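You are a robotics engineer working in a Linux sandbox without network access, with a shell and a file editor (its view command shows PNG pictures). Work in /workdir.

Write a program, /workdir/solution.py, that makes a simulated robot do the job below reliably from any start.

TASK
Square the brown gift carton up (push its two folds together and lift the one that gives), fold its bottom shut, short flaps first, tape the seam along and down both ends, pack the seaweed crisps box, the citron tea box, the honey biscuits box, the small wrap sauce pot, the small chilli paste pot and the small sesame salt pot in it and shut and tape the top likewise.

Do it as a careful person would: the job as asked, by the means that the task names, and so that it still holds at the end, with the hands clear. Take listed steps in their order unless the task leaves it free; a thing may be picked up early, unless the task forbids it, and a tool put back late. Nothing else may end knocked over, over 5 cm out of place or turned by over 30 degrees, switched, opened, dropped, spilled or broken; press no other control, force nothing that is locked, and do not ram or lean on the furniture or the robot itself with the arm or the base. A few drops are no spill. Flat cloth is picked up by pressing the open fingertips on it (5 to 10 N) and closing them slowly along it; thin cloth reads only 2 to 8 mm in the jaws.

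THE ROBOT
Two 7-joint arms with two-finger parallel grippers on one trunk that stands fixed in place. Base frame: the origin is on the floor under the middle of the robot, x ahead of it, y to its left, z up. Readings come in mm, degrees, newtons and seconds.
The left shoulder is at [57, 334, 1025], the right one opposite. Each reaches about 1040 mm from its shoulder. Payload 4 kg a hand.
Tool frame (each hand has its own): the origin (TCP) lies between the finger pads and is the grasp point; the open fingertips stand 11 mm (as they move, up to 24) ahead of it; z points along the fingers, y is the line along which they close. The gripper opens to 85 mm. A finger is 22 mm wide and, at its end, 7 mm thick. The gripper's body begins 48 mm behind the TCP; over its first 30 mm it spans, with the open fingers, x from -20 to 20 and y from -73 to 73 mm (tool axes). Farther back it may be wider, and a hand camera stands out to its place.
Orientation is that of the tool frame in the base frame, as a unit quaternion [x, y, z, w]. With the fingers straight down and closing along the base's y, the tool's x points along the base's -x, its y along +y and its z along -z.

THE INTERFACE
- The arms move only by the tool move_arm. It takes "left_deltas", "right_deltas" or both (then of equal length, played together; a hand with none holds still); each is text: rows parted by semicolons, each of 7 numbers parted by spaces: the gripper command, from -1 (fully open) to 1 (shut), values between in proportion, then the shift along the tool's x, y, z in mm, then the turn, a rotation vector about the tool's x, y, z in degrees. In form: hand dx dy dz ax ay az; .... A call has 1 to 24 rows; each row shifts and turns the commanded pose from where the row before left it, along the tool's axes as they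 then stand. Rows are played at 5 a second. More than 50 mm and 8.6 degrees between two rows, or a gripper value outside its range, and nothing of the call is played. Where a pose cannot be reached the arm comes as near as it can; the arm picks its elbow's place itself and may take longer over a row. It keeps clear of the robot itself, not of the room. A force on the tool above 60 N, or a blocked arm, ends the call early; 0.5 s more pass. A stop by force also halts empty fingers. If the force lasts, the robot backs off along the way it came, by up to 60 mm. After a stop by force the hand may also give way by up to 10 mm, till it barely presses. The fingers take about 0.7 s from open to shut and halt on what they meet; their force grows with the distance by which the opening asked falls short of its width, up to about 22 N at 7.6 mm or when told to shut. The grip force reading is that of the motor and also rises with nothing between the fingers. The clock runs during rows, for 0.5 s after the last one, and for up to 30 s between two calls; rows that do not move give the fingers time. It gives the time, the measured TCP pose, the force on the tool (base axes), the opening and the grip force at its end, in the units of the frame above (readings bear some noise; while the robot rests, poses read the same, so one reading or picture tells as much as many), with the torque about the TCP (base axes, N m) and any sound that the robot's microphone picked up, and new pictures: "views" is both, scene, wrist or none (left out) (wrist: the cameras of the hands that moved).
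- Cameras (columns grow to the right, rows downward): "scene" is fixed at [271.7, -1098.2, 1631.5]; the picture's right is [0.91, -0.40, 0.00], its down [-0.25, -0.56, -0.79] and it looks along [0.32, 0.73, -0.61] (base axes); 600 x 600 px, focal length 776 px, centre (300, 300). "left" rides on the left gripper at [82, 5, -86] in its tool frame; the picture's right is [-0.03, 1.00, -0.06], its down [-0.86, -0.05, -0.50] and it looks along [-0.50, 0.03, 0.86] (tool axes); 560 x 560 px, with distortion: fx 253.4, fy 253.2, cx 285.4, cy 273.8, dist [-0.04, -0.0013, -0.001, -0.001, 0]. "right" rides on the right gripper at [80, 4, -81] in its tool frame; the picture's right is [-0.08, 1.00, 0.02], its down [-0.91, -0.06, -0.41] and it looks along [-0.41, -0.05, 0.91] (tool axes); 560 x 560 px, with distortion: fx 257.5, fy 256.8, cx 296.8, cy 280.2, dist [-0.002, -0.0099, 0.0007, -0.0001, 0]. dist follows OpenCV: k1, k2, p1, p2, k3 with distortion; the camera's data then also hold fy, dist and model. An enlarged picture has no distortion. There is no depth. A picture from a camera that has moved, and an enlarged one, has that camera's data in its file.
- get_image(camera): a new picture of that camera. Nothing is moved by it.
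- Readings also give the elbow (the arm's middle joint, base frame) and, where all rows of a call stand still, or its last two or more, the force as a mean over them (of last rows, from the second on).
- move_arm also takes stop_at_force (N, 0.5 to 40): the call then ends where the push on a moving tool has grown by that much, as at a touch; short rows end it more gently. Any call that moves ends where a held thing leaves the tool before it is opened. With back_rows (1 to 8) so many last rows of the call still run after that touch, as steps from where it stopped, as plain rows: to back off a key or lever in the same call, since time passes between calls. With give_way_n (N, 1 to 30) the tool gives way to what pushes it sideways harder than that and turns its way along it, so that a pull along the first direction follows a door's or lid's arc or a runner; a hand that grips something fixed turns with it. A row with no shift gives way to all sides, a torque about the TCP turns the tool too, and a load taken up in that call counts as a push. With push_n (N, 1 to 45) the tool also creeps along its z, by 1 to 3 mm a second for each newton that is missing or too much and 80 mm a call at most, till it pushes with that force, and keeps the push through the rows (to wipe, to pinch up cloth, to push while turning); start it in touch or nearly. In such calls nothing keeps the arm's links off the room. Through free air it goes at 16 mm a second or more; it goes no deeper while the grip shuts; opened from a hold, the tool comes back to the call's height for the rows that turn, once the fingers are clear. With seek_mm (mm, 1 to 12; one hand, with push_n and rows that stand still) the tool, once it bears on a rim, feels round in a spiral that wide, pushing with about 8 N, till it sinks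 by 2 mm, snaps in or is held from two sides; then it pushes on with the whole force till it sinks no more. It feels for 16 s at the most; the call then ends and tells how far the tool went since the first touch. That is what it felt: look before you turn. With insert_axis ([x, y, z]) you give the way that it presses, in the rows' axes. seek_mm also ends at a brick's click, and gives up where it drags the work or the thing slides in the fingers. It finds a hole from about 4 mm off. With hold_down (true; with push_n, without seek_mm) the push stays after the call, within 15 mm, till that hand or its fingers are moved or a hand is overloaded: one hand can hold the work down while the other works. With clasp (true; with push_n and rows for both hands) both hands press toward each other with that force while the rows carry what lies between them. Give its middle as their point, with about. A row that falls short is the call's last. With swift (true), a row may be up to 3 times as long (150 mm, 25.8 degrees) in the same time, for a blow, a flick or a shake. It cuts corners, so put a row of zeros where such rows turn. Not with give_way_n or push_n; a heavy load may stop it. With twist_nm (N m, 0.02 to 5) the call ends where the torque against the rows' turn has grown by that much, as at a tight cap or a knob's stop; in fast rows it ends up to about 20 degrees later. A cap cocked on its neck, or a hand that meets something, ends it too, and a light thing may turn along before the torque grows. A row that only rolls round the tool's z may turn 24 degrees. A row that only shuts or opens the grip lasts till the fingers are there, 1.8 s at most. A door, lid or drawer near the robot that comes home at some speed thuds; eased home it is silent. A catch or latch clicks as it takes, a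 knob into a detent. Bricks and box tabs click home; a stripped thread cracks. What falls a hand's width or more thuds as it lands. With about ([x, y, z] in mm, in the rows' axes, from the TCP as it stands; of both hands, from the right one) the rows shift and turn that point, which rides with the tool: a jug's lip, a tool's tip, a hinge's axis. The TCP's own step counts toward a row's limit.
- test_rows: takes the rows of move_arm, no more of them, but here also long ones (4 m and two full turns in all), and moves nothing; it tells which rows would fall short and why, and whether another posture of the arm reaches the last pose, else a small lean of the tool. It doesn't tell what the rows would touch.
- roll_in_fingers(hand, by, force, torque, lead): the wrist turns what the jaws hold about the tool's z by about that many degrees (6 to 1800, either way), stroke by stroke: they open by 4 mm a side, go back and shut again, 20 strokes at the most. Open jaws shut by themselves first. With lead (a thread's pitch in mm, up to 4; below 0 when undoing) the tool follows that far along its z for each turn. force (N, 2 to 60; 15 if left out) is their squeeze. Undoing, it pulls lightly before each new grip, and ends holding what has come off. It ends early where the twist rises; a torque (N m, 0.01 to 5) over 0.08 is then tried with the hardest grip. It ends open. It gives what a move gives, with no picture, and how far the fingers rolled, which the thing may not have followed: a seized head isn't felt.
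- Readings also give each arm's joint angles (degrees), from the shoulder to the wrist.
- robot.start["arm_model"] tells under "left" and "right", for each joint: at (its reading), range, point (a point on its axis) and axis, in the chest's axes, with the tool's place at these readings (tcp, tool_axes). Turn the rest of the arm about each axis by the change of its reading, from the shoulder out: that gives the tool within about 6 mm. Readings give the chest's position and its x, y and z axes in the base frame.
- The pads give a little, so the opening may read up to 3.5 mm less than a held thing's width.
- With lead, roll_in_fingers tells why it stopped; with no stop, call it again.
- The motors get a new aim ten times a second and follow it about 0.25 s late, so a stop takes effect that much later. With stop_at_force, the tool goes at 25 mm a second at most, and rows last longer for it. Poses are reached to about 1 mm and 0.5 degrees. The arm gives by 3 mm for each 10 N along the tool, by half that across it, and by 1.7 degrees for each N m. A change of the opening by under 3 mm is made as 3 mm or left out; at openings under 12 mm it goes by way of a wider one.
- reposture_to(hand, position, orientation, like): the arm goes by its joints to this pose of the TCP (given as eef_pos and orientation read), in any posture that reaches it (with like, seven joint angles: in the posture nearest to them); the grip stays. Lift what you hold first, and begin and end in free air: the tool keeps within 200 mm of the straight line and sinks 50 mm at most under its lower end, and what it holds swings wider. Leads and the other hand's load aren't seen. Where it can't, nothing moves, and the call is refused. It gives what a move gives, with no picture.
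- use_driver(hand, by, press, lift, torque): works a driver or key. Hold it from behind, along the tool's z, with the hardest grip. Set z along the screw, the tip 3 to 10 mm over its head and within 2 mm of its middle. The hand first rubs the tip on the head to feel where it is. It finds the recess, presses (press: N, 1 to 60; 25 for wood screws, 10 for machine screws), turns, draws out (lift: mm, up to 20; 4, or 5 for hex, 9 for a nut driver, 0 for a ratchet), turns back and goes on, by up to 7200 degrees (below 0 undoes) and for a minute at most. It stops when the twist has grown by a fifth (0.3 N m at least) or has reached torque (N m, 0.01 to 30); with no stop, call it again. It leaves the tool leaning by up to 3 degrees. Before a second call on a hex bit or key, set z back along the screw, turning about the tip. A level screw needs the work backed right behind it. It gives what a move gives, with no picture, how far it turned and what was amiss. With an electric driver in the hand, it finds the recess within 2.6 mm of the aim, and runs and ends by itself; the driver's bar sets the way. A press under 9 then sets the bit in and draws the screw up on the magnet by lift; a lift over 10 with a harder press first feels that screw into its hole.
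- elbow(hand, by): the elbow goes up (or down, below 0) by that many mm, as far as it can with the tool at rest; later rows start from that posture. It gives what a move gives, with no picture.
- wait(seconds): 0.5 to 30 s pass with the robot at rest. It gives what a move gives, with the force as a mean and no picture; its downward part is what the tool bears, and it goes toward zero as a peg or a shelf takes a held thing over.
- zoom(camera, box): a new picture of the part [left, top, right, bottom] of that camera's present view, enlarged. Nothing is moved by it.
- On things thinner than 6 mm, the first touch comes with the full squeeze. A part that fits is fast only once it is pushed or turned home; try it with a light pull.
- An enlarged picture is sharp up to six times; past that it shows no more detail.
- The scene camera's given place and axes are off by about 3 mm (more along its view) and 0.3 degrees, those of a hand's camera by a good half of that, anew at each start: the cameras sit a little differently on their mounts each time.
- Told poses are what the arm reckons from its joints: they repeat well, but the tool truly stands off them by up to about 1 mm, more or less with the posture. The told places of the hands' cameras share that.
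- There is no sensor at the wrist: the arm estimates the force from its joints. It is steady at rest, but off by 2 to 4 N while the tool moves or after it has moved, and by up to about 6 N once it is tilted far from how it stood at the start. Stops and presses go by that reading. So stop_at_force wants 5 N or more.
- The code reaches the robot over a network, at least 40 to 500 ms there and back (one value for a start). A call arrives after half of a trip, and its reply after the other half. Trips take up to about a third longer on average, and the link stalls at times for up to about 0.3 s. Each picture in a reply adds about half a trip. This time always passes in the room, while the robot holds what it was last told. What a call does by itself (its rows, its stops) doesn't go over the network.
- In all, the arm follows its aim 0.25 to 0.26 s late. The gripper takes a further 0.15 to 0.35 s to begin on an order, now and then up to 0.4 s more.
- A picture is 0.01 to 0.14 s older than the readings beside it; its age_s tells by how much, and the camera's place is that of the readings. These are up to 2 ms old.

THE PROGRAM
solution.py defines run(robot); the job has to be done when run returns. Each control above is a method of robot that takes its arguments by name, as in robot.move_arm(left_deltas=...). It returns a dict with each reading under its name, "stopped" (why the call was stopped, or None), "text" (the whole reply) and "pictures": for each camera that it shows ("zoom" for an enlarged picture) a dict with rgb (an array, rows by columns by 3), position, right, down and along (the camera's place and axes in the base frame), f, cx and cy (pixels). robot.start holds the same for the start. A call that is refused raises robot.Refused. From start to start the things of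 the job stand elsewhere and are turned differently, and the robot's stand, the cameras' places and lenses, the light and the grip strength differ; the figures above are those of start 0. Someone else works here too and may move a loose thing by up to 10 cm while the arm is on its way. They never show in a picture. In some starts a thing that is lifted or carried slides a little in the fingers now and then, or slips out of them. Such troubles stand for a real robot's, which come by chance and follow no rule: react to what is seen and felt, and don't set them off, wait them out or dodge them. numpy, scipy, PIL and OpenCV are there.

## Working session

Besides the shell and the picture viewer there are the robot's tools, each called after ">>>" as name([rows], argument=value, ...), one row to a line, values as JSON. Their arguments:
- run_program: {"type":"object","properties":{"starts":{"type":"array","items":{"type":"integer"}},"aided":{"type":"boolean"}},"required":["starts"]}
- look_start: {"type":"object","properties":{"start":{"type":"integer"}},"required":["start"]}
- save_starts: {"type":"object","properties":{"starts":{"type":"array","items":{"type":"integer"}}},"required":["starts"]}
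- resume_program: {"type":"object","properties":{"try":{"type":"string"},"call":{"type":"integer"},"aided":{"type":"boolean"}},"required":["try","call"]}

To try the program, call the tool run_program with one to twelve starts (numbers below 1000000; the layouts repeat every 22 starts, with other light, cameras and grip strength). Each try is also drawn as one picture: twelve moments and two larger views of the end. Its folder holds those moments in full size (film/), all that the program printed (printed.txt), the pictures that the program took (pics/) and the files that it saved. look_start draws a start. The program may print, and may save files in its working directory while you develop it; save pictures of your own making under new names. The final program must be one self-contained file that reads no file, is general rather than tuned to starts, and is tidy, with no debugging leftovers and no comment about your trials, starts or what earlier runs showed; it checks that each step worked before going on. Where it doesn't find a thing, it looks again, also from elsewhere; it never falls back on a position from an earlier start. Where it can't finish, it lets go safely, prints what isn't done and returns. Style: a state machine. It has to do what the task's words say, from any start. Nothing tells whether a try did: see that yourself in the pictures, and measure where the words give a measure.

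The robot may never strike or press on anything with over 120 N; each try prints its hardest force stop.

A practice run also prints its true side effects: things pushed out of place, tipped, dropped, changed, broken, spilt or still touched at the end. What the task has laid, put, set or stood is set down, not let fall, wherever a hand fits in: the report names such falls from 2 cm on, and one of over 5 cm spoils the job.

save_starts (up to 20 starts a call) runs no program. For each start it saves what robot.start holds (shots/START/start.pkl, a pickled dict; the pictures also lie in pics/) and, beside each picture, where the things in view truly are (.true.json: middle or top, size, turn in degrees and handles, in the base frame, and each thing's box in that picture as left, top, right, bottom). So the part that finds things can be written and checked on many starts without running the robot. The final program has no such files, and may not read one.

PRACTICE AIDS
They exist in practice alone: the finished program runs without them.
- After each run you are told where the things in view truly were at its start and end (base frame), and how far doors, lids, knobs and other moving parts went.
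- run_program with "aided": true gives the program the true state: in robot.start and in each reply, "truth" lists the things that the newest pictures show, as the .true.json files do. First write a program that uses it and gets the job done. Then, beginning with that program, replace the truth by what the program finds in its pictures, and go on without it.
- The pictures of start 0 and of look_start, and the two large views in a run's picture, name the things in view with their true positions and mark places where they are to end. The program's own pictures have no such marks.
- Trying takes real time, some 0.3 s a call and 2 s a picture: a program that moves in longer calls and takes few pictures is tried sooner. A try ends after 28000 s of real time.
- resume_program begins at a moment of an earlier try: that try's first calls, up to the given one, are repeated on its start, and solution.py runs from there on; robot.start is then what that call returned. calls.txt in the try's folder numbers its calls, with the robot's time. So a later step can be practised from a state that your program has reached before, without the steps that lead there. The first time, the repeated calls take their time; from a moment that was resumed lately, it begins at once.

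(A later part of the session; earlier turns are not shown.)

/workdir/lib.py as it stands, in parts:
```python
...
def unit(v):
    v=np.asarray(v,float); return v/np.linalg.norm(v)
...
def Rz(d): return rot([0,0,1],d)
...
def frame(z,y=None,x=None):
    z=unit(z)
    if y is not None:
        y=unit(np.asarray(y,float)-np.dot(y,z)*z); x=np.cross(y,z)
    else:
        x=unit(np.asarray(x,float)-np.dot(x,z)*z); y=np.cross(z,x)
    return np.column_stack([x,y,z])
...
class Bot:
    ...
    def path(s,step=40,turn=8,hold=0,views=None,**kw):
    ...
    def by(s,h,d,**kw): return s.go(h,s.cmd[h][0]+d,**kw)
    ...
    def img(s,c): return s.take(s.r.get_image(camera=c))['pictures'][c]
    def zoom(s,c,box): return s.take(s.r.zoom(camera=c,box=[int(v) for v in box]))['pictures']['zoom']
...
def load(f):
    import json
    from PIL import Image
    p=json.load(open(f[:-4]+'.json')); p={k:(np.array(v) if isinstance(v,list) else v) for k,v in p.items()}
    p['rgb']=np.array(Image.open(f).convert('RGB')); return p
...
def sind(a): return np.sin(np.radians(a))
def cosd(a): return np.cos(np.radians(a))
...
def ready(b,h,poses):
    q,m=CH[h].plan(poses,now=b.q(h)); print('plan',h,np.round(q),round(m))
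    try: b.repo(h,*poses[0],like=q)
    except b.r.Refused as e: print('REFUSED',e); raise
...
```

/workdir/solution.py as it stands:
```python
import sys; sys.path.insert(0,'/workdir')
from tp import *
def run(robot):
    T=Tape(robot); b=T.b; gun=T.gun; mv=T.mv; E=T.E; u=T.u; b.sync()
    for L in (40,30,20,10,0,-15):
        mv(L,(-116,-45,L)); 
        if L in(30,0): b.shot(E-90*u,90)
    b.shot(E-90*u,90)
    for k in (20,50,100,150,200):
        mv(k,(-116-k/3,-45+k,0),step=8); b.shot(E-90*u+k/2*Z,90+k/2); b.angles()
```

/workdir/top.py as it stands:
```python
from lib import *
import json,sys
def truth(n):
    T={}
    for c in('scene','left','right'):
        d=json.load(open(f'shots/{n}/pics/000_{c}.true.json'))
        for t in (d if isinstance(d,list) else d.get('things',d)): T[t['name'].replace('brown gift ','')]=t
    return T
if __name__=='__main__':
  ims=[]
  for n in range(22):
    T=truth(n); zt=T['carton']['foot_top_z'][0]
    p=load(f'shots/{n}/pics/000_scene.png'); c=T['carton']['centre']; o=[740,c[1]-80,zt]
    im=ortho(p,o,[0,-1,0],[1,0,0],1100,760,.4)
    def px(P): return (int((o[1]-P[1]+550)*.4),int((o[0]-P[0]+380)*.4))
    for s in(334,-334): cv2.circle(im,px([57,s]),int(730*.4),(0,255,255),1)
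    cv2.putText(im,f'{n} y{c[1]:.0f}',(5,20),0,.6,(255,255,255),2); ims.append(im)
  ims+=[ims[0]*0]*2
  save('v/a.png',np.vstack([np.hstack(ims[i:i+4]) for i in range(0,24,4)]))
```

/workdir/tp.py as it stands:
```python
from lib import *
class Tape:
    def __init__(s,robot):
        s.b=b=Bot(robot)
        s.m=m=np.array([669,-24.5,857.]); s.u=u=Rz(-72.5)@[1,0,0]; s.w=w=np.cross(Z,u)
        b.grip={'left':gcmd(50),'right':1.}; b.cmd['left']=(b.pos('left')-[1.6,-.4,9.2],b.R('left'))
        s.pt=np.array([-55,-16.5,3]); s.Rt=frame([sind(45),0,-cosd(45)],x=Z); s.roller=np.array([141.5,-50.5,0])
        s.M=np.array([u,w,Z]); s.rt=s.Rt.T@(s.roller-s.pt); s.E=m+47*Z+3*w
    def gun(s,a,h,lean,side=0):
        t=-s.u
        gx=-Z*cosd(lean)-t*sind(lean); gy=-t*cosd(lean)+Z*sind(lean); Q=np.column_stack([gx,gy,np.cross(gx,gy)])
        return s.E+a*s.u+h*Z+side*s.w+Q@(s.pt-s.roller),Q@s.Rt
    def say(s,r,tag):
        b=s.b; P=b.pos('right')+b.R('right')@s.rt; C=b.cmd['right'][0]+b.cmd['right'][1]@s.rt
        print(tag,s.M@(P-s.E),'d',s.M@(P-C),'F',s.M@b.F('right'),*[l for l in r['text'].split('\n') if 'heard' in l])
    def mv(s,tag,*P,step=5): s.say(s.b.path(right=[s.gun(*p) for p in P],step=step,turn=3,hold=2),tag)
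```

View /workdir/v/a.png

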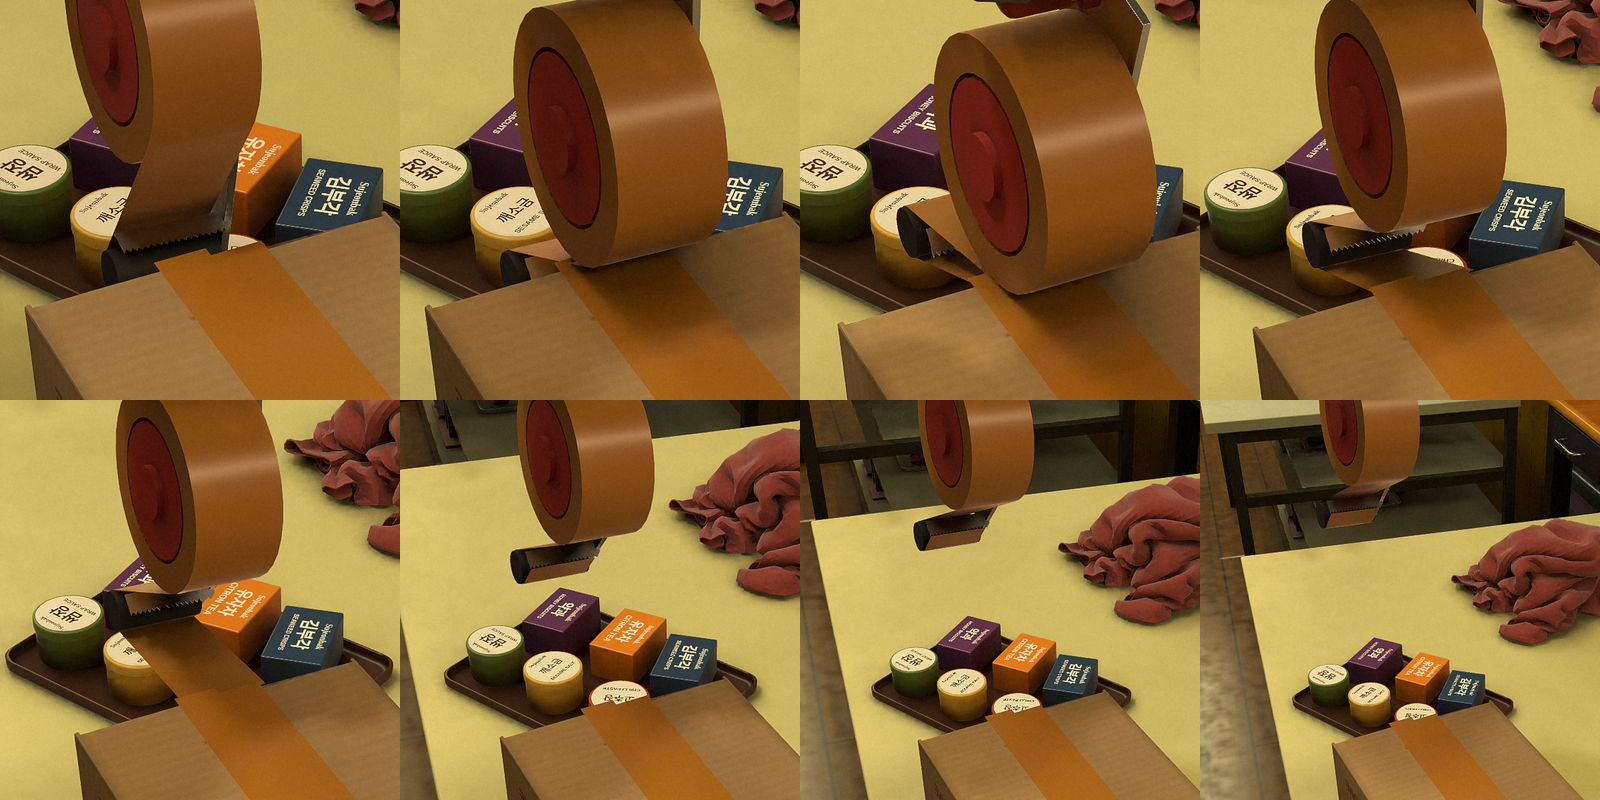

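```bash
cd /workdir; python3 - <<'E'
import re
s=open('top.py').read()
s=s.replace("    return T\n","""    if 'carton' not in T:
        B=T['carton back wall']; a=np.array(B['axis']); v=-unit([a[0],a[1],0]); u=np.cross(v,Z); c=np.array(B['centre'])-160*u; zt=c[2]-11
        T['carton']=dict(centre=[c[0],c[1],zt+2],yaw=np.degrees(np.arctan2(u[1],u[0])),foot_top_z=[zt,zt+3.5])
    return T
""")
open('top.py','w').write(s)
E
python3 top.py && python3 - <<'E'
from top import *
for n in range(22):
    T=truth(n); C=T['carton']; u=Rz(C['yaw'])@[1,0,0]; m=np.array(C['centre'])+80*u
    G=[np.array(t['centre'][:2]) for k,t in T.items() if k.endswith(('box','pot'))]
    d=lambda P,s: np.linalg.norm(np.array(P)[...,:2]-[57,s],axis=-1)
    g=T.get('red tape gun')
    print(n,'mid',m[:2].round(),'yaw %.0f'%C['yaw'],'L %.0f R %.0f'%(d(m,334),d(m,-334)),'| goods',len(G),*(['L %.0f R %.0f'%(d(G,334).max(),d(G,-334).max())] if G else []),[round(t['yaw']%180) for k,t in T.items() if k.endswith('box')],'| gun',(g['centre'][:2],g['yaw']) if g else '')
E
```

```text
0 mid [ 703. -310.] yaw -92 L 912 R 647 | goods 6 L 708 R 860 [27, 162, 159] | gun 
1 mid [ 574. -357.] yaw -86 L 863 R 517 | goods 6 L 832 R 771 [73, 94, 72] | gun ([607.0, -634.0], -37.0)
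2 mid [ 666. -285.] yaw -92 L 868 R 611 | goods 6 L 754 R 831 [136, 134, 133] | gun 
3 mid [ 613. -442.] yaw -102 L 955 R 567 | goods 6 L 800 R 776 [48, 145, 155] | gun 
4 mid [ 673. -250.] yaw -115 L 849 R 622 | goods 6 L 804 R 895 [72, 170, 77] | gun 
5 mid [ 688. -106.] yaw -75 L 769 R 671 | goods 6 L 681 R 898 [66, 55, 55] | gun 
6 mid [ 620. -281.] yaw -114 L 834 R 565 | goods 6 L 705 R 831 [169, 72, 158] | gun 
7 mid [ 629. -462.] yaw -77 L 980 R 586 | goods 6 L 823 R 807 [15, 17, 167] | gun 
8 mid [ 712. -239.] yaw -72 L 870 R 662 | goods 6 L 730 R 857 [122, 104, 157] | gun 
9 mid [ 665. -252.] yaw -97 L 845 R 614 | goods 6 L 730 R 903 [162, 152, 143] | gun 
10 mid [ 645. -182.] yaw -112 L 782 R 607 | goods 6 L 794 R 878 [82, 76, 165] | gun 
11 mid [ 655. -357.] yaw -112 L 914 R 598 | goods 6 L 824 R 837 [89, 126, 100] | gun 
12 mid [ 680. -251.] yaw -71 L 854 R 629 | goods 6 L 661 R 778 [29, 159, 176] | gun 
13 mid [661. -95.] yaw -79 L 741 R 650 | goods 6 L 710 R 924 [112, 91, 108] | gun 
14 mid [ 687. -255.] yaw -86 L 862 R 635 | goods 6 L 709 R 869 [166, 78, 175] | gun 
15 mid [ 646. -135.] yaw -102 L 753 R 622 | goods 6 L 752 R 892 [97, 91, 9] | gun 
16 mid [ 615. -313.] yaw -118 L 854 R 559 | goods 6 L 790 R 804 [62, 26, 95] | gun 
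17 mid [ 645. -402.] yaw -98 L 942 R 592 | goods 6 L 836 R 792 [90, 7, 7] | gun 
18 mid [ 685. -137.] yaw -106 L 785 R 658 | goods 6 L 703 R 975 [1, 149, 10] | gun 
19 mid [ 641. -280.] yaw -111 L 847 R 587 | goods 6 L 747 R 818 [11, 174, 166] | gun 
20 mid [ 627. -382.] yaw -124 L 916 R 572 | goods 6 L 842 R 832 [126, 84, 78] | gun 
21 mid [ 682. -353.] yaw -70 L 929 R 626 | goods 6 L 807 R 797 [95, 61, 7] | gun 
```

View /workdir/v/a.png

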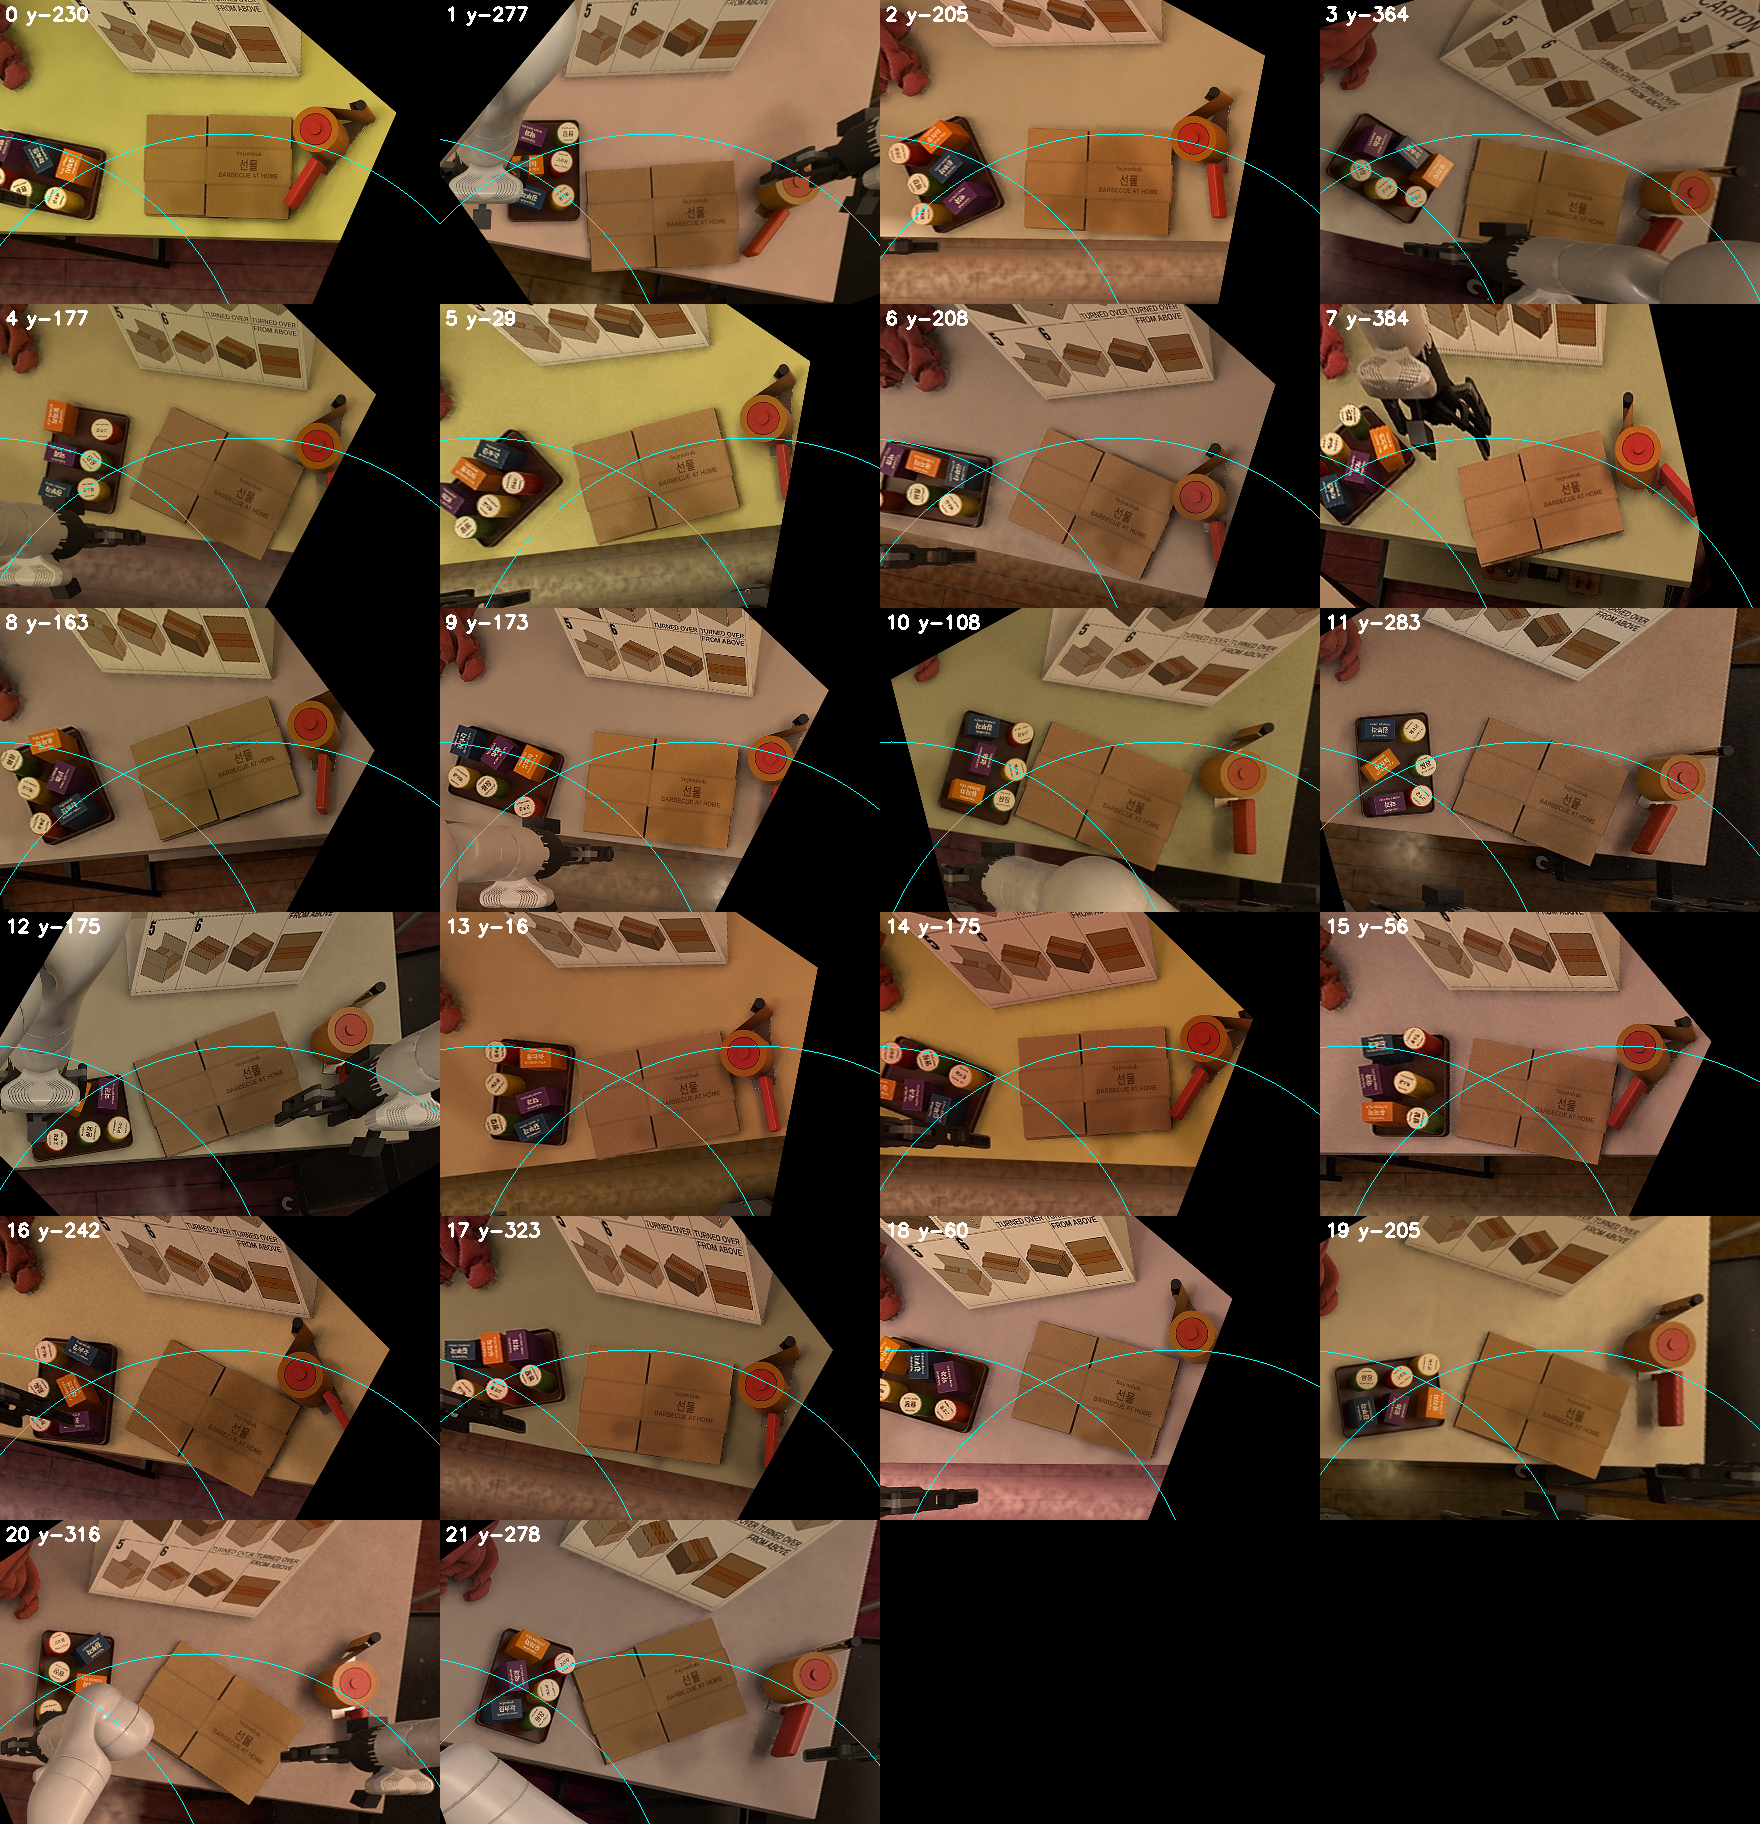

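```bash
cd /workdir; for r in 009 011 012 014 015; do echo "== $r"; tail -n +4 runs/${r}_start5/solution.py; done; head -c 2500 runs/009_start5/printed.txt
```

```text
== 009
    b=Bot(robot); print(robot.start.keys())
    c=np.array([667,-29,731.]); u=Rz(-75)@[1,0,0]; v=np.cross(Z,u)
    RL=frame(-Z*cosd(9)+u*sind(9),x=-u); RR=frame(-Z*cosd(20)-u*sind(20)+v*sind(12),x=u)
    b.grip={'left':gcmd(50),'right':1.}
    pl=lambda P:P-RL@[-11,0,tip(50)]; pr=lambda P:P-RR@[-11,0,tip(0)]
    L=c-106*u+3.5*Z; Rr=c+266*u+9.3*Z
    b.cmd={'left':(pl(L+24*u),RL),'right':(pr(Rr-24*u+20*Z),RR)}
    piv=c+106*u+3.5*Z
    arc=lambda a:(pr(piv+160*(u*cosd(a)+Z*sind(a))-3*u),RR)
    b.path(left=[(pl(L+3*u),RL)],right=[arc(10)],step=3)
    for a0,a1 in((10,30),(30,60),(60,90)):
        b.path(right=[arc(a) for a in np.linspace(a0,a1,9)[1:]],views='scene')
        b.st('left');b.st('right');b.angles(a1);b.shot(c+50*u+50*Z,250)
    b.by('right',u*60+Z*30,step=10)
    for w in (1,5,20):
        robot.wait(seconds=w); b.img('scene'); b.angles('free')
    b.shot(c+50*u+50*Z,250)
== 011
    b=Bot(robot)
    c=np.array([668,-34,731.]); u=Rz(-75)@[1,0,0]; v=np.cross(Z,u)
    b.grip={'left':1.,'right':1.}
    b.path(left=[(b.pos('left')-10*u,None),(b.pos('left')-20*u+200*Z,None)],right=[(b.pos('right')+100*u+50*Z,None)])
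    RL=frame(-Z*cosd(50)+v*sind(50),y=v); pl=lambda P:P-RL@[0,0,24]
    RL=frame(-Z*cosd(50)+v*sind(50),x=-u)
    L=c-118*v+40*u
    ready(b,'left',[(pl(L-100*v+150*Z),RL),(pl(L),RL)])
    b.path(left=[(pl(L-40*v+20*Z),RL),(pl(L+15*Z),RL),(pl(L+1*Z),RL)],step=15); b.st('left')
    RR=frame(-Z*cosd(70)-u*sind(70)+.3*v,x=Z); pr=lambda P:P-RR@[0,0,24]
    piv=c+106*u+3.5*Z
    arc=lambda a,r=140:(pr(piv+r*(u*cosd(a)+Z*sind(a))+6*(u*sind(a)-Z*cosd(a))),RR)
    ready(b,'right',[(arc(30)[0]+50*u+100*Z,RR),arc(30),arc(90)])
    b.path(right=[(arc(30)[0]+50*u,RR),arc(30)])
    a0=30
    for a1 in (50,30,70,30,90,80,70,60,30,110,100,90,80,70,30,130,110,90,70,30):
        b.path(right=[arc(a) for a in np.linspace(a0,a1,2+abs(a1-a0)//5)[1:]],views='scene'); a0=a1
        print(a1,b.T['carton back wall']['now']*-1+180,end=' | ')
    b.angles()
    b.shot(c+50*u+50*Z,250)
== 012
    b=Bot(robot)
    c=np.array([668,-34,731.]); u=Rz(-75)@[1,0,0]; v=np.cross(Z,u)
    b.grip={'left':1.,'right':1.}
    b.path(left=[(b.pos('left')-10*u,None),(b.pos('left')-20*u+200*Z,None)],right=[(b.pos('right')+100*u+50*Z,None)])
    RL=frame(-Z*cosd(50)+v*sind(50),y=v); pl=lambda P:P-RL@[0,0,24]
    RL=frame(-Z*cosd(50)+v*sind(50),x=-u)
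    L=c-118*v+40*u
    ready(b,'left',[(pl(L-100*v+150*Z),RL),(pl(L),RL)])
    b.path(left=[(pl(L-40*v+20*Z),RL),(pl(L+15*Z),RL),(pl(L+1*Z),RL)],step=15); b.st('left')
    RR=frame(-Z*cosd(70)-u*sind(70)+.9*v,x=Z); pr=lambda P:P-RR@[0,0,24]
    piv=c+106*u+3.5*Z
    arc=lambda a,r=140:(pr(piv+r*(u*cosd(a)+Z*sind(a))+6*(u*sind(a)-Z*cosd(a))),RR)
    ready(b,'right',[(arc(30)[0]+50*u+100*Z,RR),arc(30),arc(90)])
    b.path(right=[(arc(30)[0]+50*u,RR),arc(30)])
    a0=30
    for a1 in (50,30,70,30,90,80,70,60,30,110,100,90,80,70,30,130,110,90,70,30):
        b.path(right=[arc(a) for a in np.linspace(a0,a1,2+abs(a1-a0)//5)[1:]],views='scene'); a0=a1
        print(a1,b.T['carton back wall']['now']*-1+180,end=' | ')
    b.angles()
    b.shot(c+50*u+50*Z,250)
== 014
    b=Bot(robot)
    c=np.array([669,-34,731.]); u=Rz(-75)@[1,0,0]; v=np.cross(Z,u)
    b.grip={'left':1.,'right':1.}
    b.cmd['left']=(b.pos('left')-4.9*Z,b.R('left'))
    RR=frame(-Z*cosd(70)-u*sind(70)+.9*v,x=Z); pr=lambda P:P-RR@[0,0,24]
    piv=c+106*u+3.5*Z
    arc=lambda a,r=140:(pr(piv+r*(u*cosd(a)+Z*sind(a))+6*(u*sind(a)-Z*cosd(a))),RR)
    a0=30
    for a1 in (140,70,146,70):
        b.path(right=[arc(a) for a in np.linspace(a0,a1,2+abs(a1-a0)//5)[1:]],views='scene'); a0=a1
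        b.angles(a1)
    b.path(left=[(b.pos('left')+20*Z,None),(b.pos('left')+30*Z-60*v,None),(b.pos('left')+200*Z-100*v-150*u,None)],right=[(b.pos('right')+100*Z+40*u,None)],views='scene'); b.angles()
    m=c+80*Z
    def pose(h,a,gap,up=0):
        s=1 if h=='right' else -1
        lean=-v*cosd(a)+Z*sind(a)
        R=frame(-s*u*cosd(35)-lean*sind(35),x=lean)
        return m+up*Z+s*u*(105+gap)-R@[11,0,tip(30)],R
    b.grip={'left':gcmd(30),'right':gcmd(30)}
    seq=[(15,30,0),(15,-5,0),(15,-5,30),(30,-5,70),(60,-5,85),(90,-5,85),(105,-5,70),(105,-5,47),(105,25,47)]
    for h in b.grip: ready(b,h,[pose(h,15,40,120)]+[pose(h,*k) for k in seq])
    for i,k in enumerate(seq):
        b.path(left=[pose('left',*k)],right=[pose('right',*k)],step=10,turn=4,views='scene'); b.angles(k)
        if i in(1,4,7): b.st('left'); b.st('right'); b.shot(m+50*Z,250)
    b.path(left=[pose('left',105,80,200)],right=[pose('right',105,80,200)],views='both')
    for k in b.fresh:
        if 'carton' in k: print({a:c for a,c in b.T[k].items() if a not in('box','moves','shut_open')},file=open('truth.txt','a'))
== 015
    b=Bot(robot)
    m=np.array([664,-28,857.]); u=Rz(-74)@[1,0,0]; w=np.cross(Z,u)
    b.path(left=[(b.pos('left')-60*u,None),(b.pos('left')-80*u+150*Z,None)],right=[(b.pos('right')+40*u-40*w,None),(b.pos('right')+70*u+150*Z-120*w,None)])
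    b.grip={'left':1.,'right':1.}
    def pose(h,a,r=62,off=0):
        s=1 if h=='right' else -1
        lean=np.interp(a,[0,90,135],[60,35,25])
        R=frame(-s*u*sind(lean)-Z*cosd(lean)+.18*w,x=s*u)
        e=Z*cosd(a)-s*u*sind(a); n=s*u*cosd(a)+Z*sind(a)
        P=m+s*u*106.8+41.6*Z+r*e+(1.75+off)*n+15*w
        k=11*abs(R[:,0]@n)+7*abs(R[:,1]@n)
        return P+k*n-R@[0,0,24],R
    for h in b.grip: ready(b,h,[pose(h,0,90,40)]+[pose(h,a) for a in(0,45,90,135)])
    def to(a0,a1):
        A=np.linspace(a0,a1,2+abs(a1-a0)//8)
        b.path(left=[pose('left',a) for a in A],right=[pose('right',a) for a in A],views='both'); b.angles(a1)
    b.path(left=[pose('left',0,62,20)],right=[pose('right',0,62,20)])
    to(0,45); to(45,0); to(0,90); b.shot(m+50*Z,250); to(90,10); to(10,90); to(90,10); to(10,90); robot.wait(seconds=30); to(90,10); to(10,133); b.st('left'); b.st('right'); b.shot(m+50*Z,250); to(133,40); to(40,133); robot.wait(seconds=30); to(133,40)
    b.shot(m+50*Z,250)
dict_keys(['stopped', 'text', 'time', 'left_eef_pos', 'left_orientation', 'left_wrist_force', 'left_wrist_torque', 'left_width', 'left_gripper_force', 'left_joint angles', 'left_elbow', 'right_eef_pos', 'right_orientation', 'right_wrist_force', 'right_wrist_torque', 'right_width', 'right_gripper_force', 'right_joint angles', 'right_elbow', "left joints allow a turn about the tool's z of", "right joints allow a turn about the tool's z of", 'chest position', 'chest axes', 'truth', 'pictures', 'arm_model'])
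 L t=29 p [635.9  89.9 753.7] d [-0.8  5.7 -0.2] F [-3.4  7.4  1.6] T [0.14, 0.03, -0.11] w 50.4 q [  26   57   15   72  -26   50 -107]
 R t=29 p [ 733.  -289.6  835.8] d [ 2.8 -8.1  2.1] F [ 5.1 -8.2  0.1] T [0.09, 0.08, -0.09] w 0.0 q [ -1  57  14  58 143 -66 130]
30 fb=0 lb=-0 rb=-0 ft=0 lt=-0 rt=-0 bw=173.1 lw=6.9 [[666.0, -24.0, 750.0], -75.0, 10]
 L t=31 p [635.8  86.2 753.4] d [-0.9  2.  -0.5] F [-2.2  3.3  0.4] T [-0.02, -0.09, 0.05] w 50.4 q [  27   57   15   72  -26   50 -107]
 R t=31 p [ 716.3 -226.1  894.1] d [ 1.2 -1.2  1.8] F [ 0.5 -4.1  0. ] T [0.49, -0.25, -0.21] w 0.0 q [  5  51  14  60 144 -68 124]
60 bb=-0 lb=-0 rb=-0 lt=-0 rt=-0 bw=119.2 lw=60.8 rw=60.8 [[668.0, -31.0, 733.0], -75.0, 0]
 L t=34 p [636.8  92.3 753.4] d [ 0.1  8.1 -0.5] F [-4.9 12.5  1.8] T [-1.39, -0.49, -0.18] w 50.4 q [  25   56   13   74  -28   48 -104]
 R t=34 p [ 697.4 -157.2  913. ] d [ 3.  -9.6 -0.7] F [  4.5 -11.5  -0.7] T [0.04, -0.09, 0.06] w 0.0 q [ 13  48  16  64 144 -66 117]
90 bb=-0 lb=-0 rb=-0 lt=-0 rt=-0 bw=76.7 lw=103.3 rw=103.3 [[680.0, -71.0, 735.0], -76.0, 1]
free bb=0 fb=0 lb=-0 bt=0 ft=-0 lt=-0 bw=142.8 lw=37.2 [[668.0, -34.0, 733.0], -75.0, 0]
free bb=0 fb=0 lb=-0 bt=0 ft=-0 lt=-0 bw=142.8 lw=37.2 [[668.0, -34.0, 733.0], -75.0, 0]
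free bb=0 fb=0 lb=-0 bt=0 ft=-0 lt=-0 bw=142.8 lw=37.2 [[668.0, -34.0, 733.0], -75.0, 0]
```

```bash
cd /workdir
mkdir -p src; python3 - <<'E'
import pickle,numpy as np,json,glob
from PIL import Image
for n in range(22):
    s=pickle.load(open(f'shots/{n}/start.pkl','rb')); print(n,np.round(s['left_eef_pos']),np.round(s['right_eef_pos']),np.round(s['chest position']),end=' | ' if n%2==0 else '\n')
print(s['arm_model']['left']); p=s['pictures']['left']; print({k:(v if k!='rgb' else v.shape) for k,v in p.items()})
f=glob.glob('runs/021_start5/pics/189*')
print(open([x for x in f if x.endswith('zoom.json')][0]).read(), Image.open([x for x in f if x.endswith('png')][0]).size)
E
cat > solution.py <<'E'
import sys; sys.path.insert(0,'/workdir')
from lib import *
def run(robot):
    b=Bot(robot); pics=[]
    for h,ys in(('left',(220,-30)),('right',(-550,-280))):
        for y in ys:
            d=unit([500,y-(334 if h=='left' else -334),0]); d=unit(d+[1,0,0])
            R=frame(-Z*cosd(27)+d*sind(27),x=d); p=np.array([570,y,1150])-R@[81,0,-83]
            ready(b,h,[(p,R),(p,R)]); pics.append(b.img(h)); pics.append(b.zoom(h,[0,0,560,560]))
        if h=='left': b.by(h,np.array([-50,250,0]))
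    r=robot.test_rows(right_deltas='0 0 0 100 0 0 0;0 0 0 600 0 0 0;0 0 0 -600 0 0 300'); print(r)
    r=robot.test_rows(right_deltas='0 0 0 100 0 0 0'); print(r)
    pickle.dump((pics,b.T),open('survey.pkl','wb'))
E
```

```text
0 [403. 656. 971.] [ 501. -212. 1055.] [   0.    0. 1025.] | 1 [ 529.  125. 1007.] [ 565. -449.  969.] [  -0.   -0. 1025.]
2 [ 512.  181. 1048.] [ 505. -200. 1009.] [  -0.    0. 1025.] | 3 [538.  78. 999.] [ 455. -297. 1039.] [  -0.    0. 1025.]
4 [ 484.  247. 1050.] [ 516. -170.  982.] [  -0.   -0. 1025.] | 5 [526. 475. 966.] [458. -38. 965.] [   0.   -0. 1025.]
6 [ 423.  182. 1075.] [ 488. -240.  994.] [  -0.   -0. 1025.] | 7 [ 462.  584. 1038.] [ 506. -384.  996.] [  -0.    0. 1025.]
8 [ 497.  220. 1021.] [ 438. -141. 1061.] [  -0.   -0. 1025.] | 9 [ 469.  275. 1051.] [ 503. -206.  993.] [  -0.   -0. 1025.]
10 [492. 230. 982.] [ 442. -128. 1045.] [   0.    0. 1025.] | 11 [ 442.  126. 1042.] [ 453. -300. 1070.] [   0.    0. 1025.]
12 [ 492.  230. 1057.] [ 486. -244. 1012.] [  -0.    0. 1025.] | 13 [571. 430. 992.] [ 455.  -68. 1060.] [   0.    0. 1025.]
14 [ 478.  259. 1016.] [ 505. -200.  968.] [  -0.    0. 1025.] | 15 [ 475.  264. 1077.] [ 451.  -86. 1071.] [  -0.    0. 1025.]
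16 [ 514.  176. 1019.] [ 489. -238. 1022.] [  -0.    0. 1025.] | 17 [533. 106. 992.] [ 501. -316.  992.] [  -0.   -0. 1025.]
18 [ 482.  401. 1047.] [ 447. -108. 1046.] [   0.   -0. 1025.] | 19 [ 436.  148. 1054.] [ 504. -204. 1037.] [   0.   -0. 1025.]
20 [523. 146. 985.] [ 510. -366. 1020.] [  -0.   -0. 1025.] | 21 [ 451.  599. 1030.] [ 467. -278. 1073.] [   0.    0. 1025.]
{'at': [-16.66, 24.55, 27.96, 80.42, -11.5, 77.82, -135.11], 'range': [[-175.0, 175.0], [-126.0, 126.0], [-175.0, 175.0], [2.0, 145.0], [-175.0, 175.0], [-117.0, 117.0], [-175.0, 175.0]], 'point': [[60.0, 330.0, -128.4], [58.5, 335.1, 0.0], [140.4, 366.3, 191.4], [228.3, 386.8, 381.5], [376.9, 525.9, 336.4], [450.4, 598.9, 314.1], [450.6, 598.8, 146.6]], 'axis': [[0.0, 0.0, -1.0], [-0.2867, 0.958, 0.0], [0.398, 0.1191, 0.9096], [-0.6619, 0.7239, 0.1948], [0.6926, 0.6899, -0.2105], [-0.7057, 0.7085, 0.0], [0.0003, 0.0003, -1.0]], 'slides': [False, False, False, False, False, False, False], 'tcp': [450.6, 598.9, 4.6], 'tool_axes': [[-1.0, 0.0001, -0.0003], [0.0001, 1.0, 0.0003], [0.0003, 0.0003, -1.0]]}
{'position': array([ 374.5,  592.4, 1110.6]), 'right': array([0.0477, 0.9988, 0.0127]), 'down': array([ 0.9186, -0.0488,  0.3922]), 'along': array([ 0.3923, -0.007 , -0.9198]), 'f': 231.0, 'cx': 273.9, 'cy': 288.8, 'fy': 230.9, 'dist': array([-0.0527,  0.0277,  0.0011, -0.0013,  0.    ]), 'model': 'radial', 'age_s': 0.091, 'rgb': (560, 560, 3)}
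{"position": [595.6, -169.7, 1113.3], "right": [-0.3412, 0.931, 0.1299], "down": [0.2264, -0.0528, 0.9726], "along": [0.9123, 0.3612, -0.1928], "f": 680.9, "cx": 232.6, "cy": 619.9, "age_s": 0.106} (560, 560)
```

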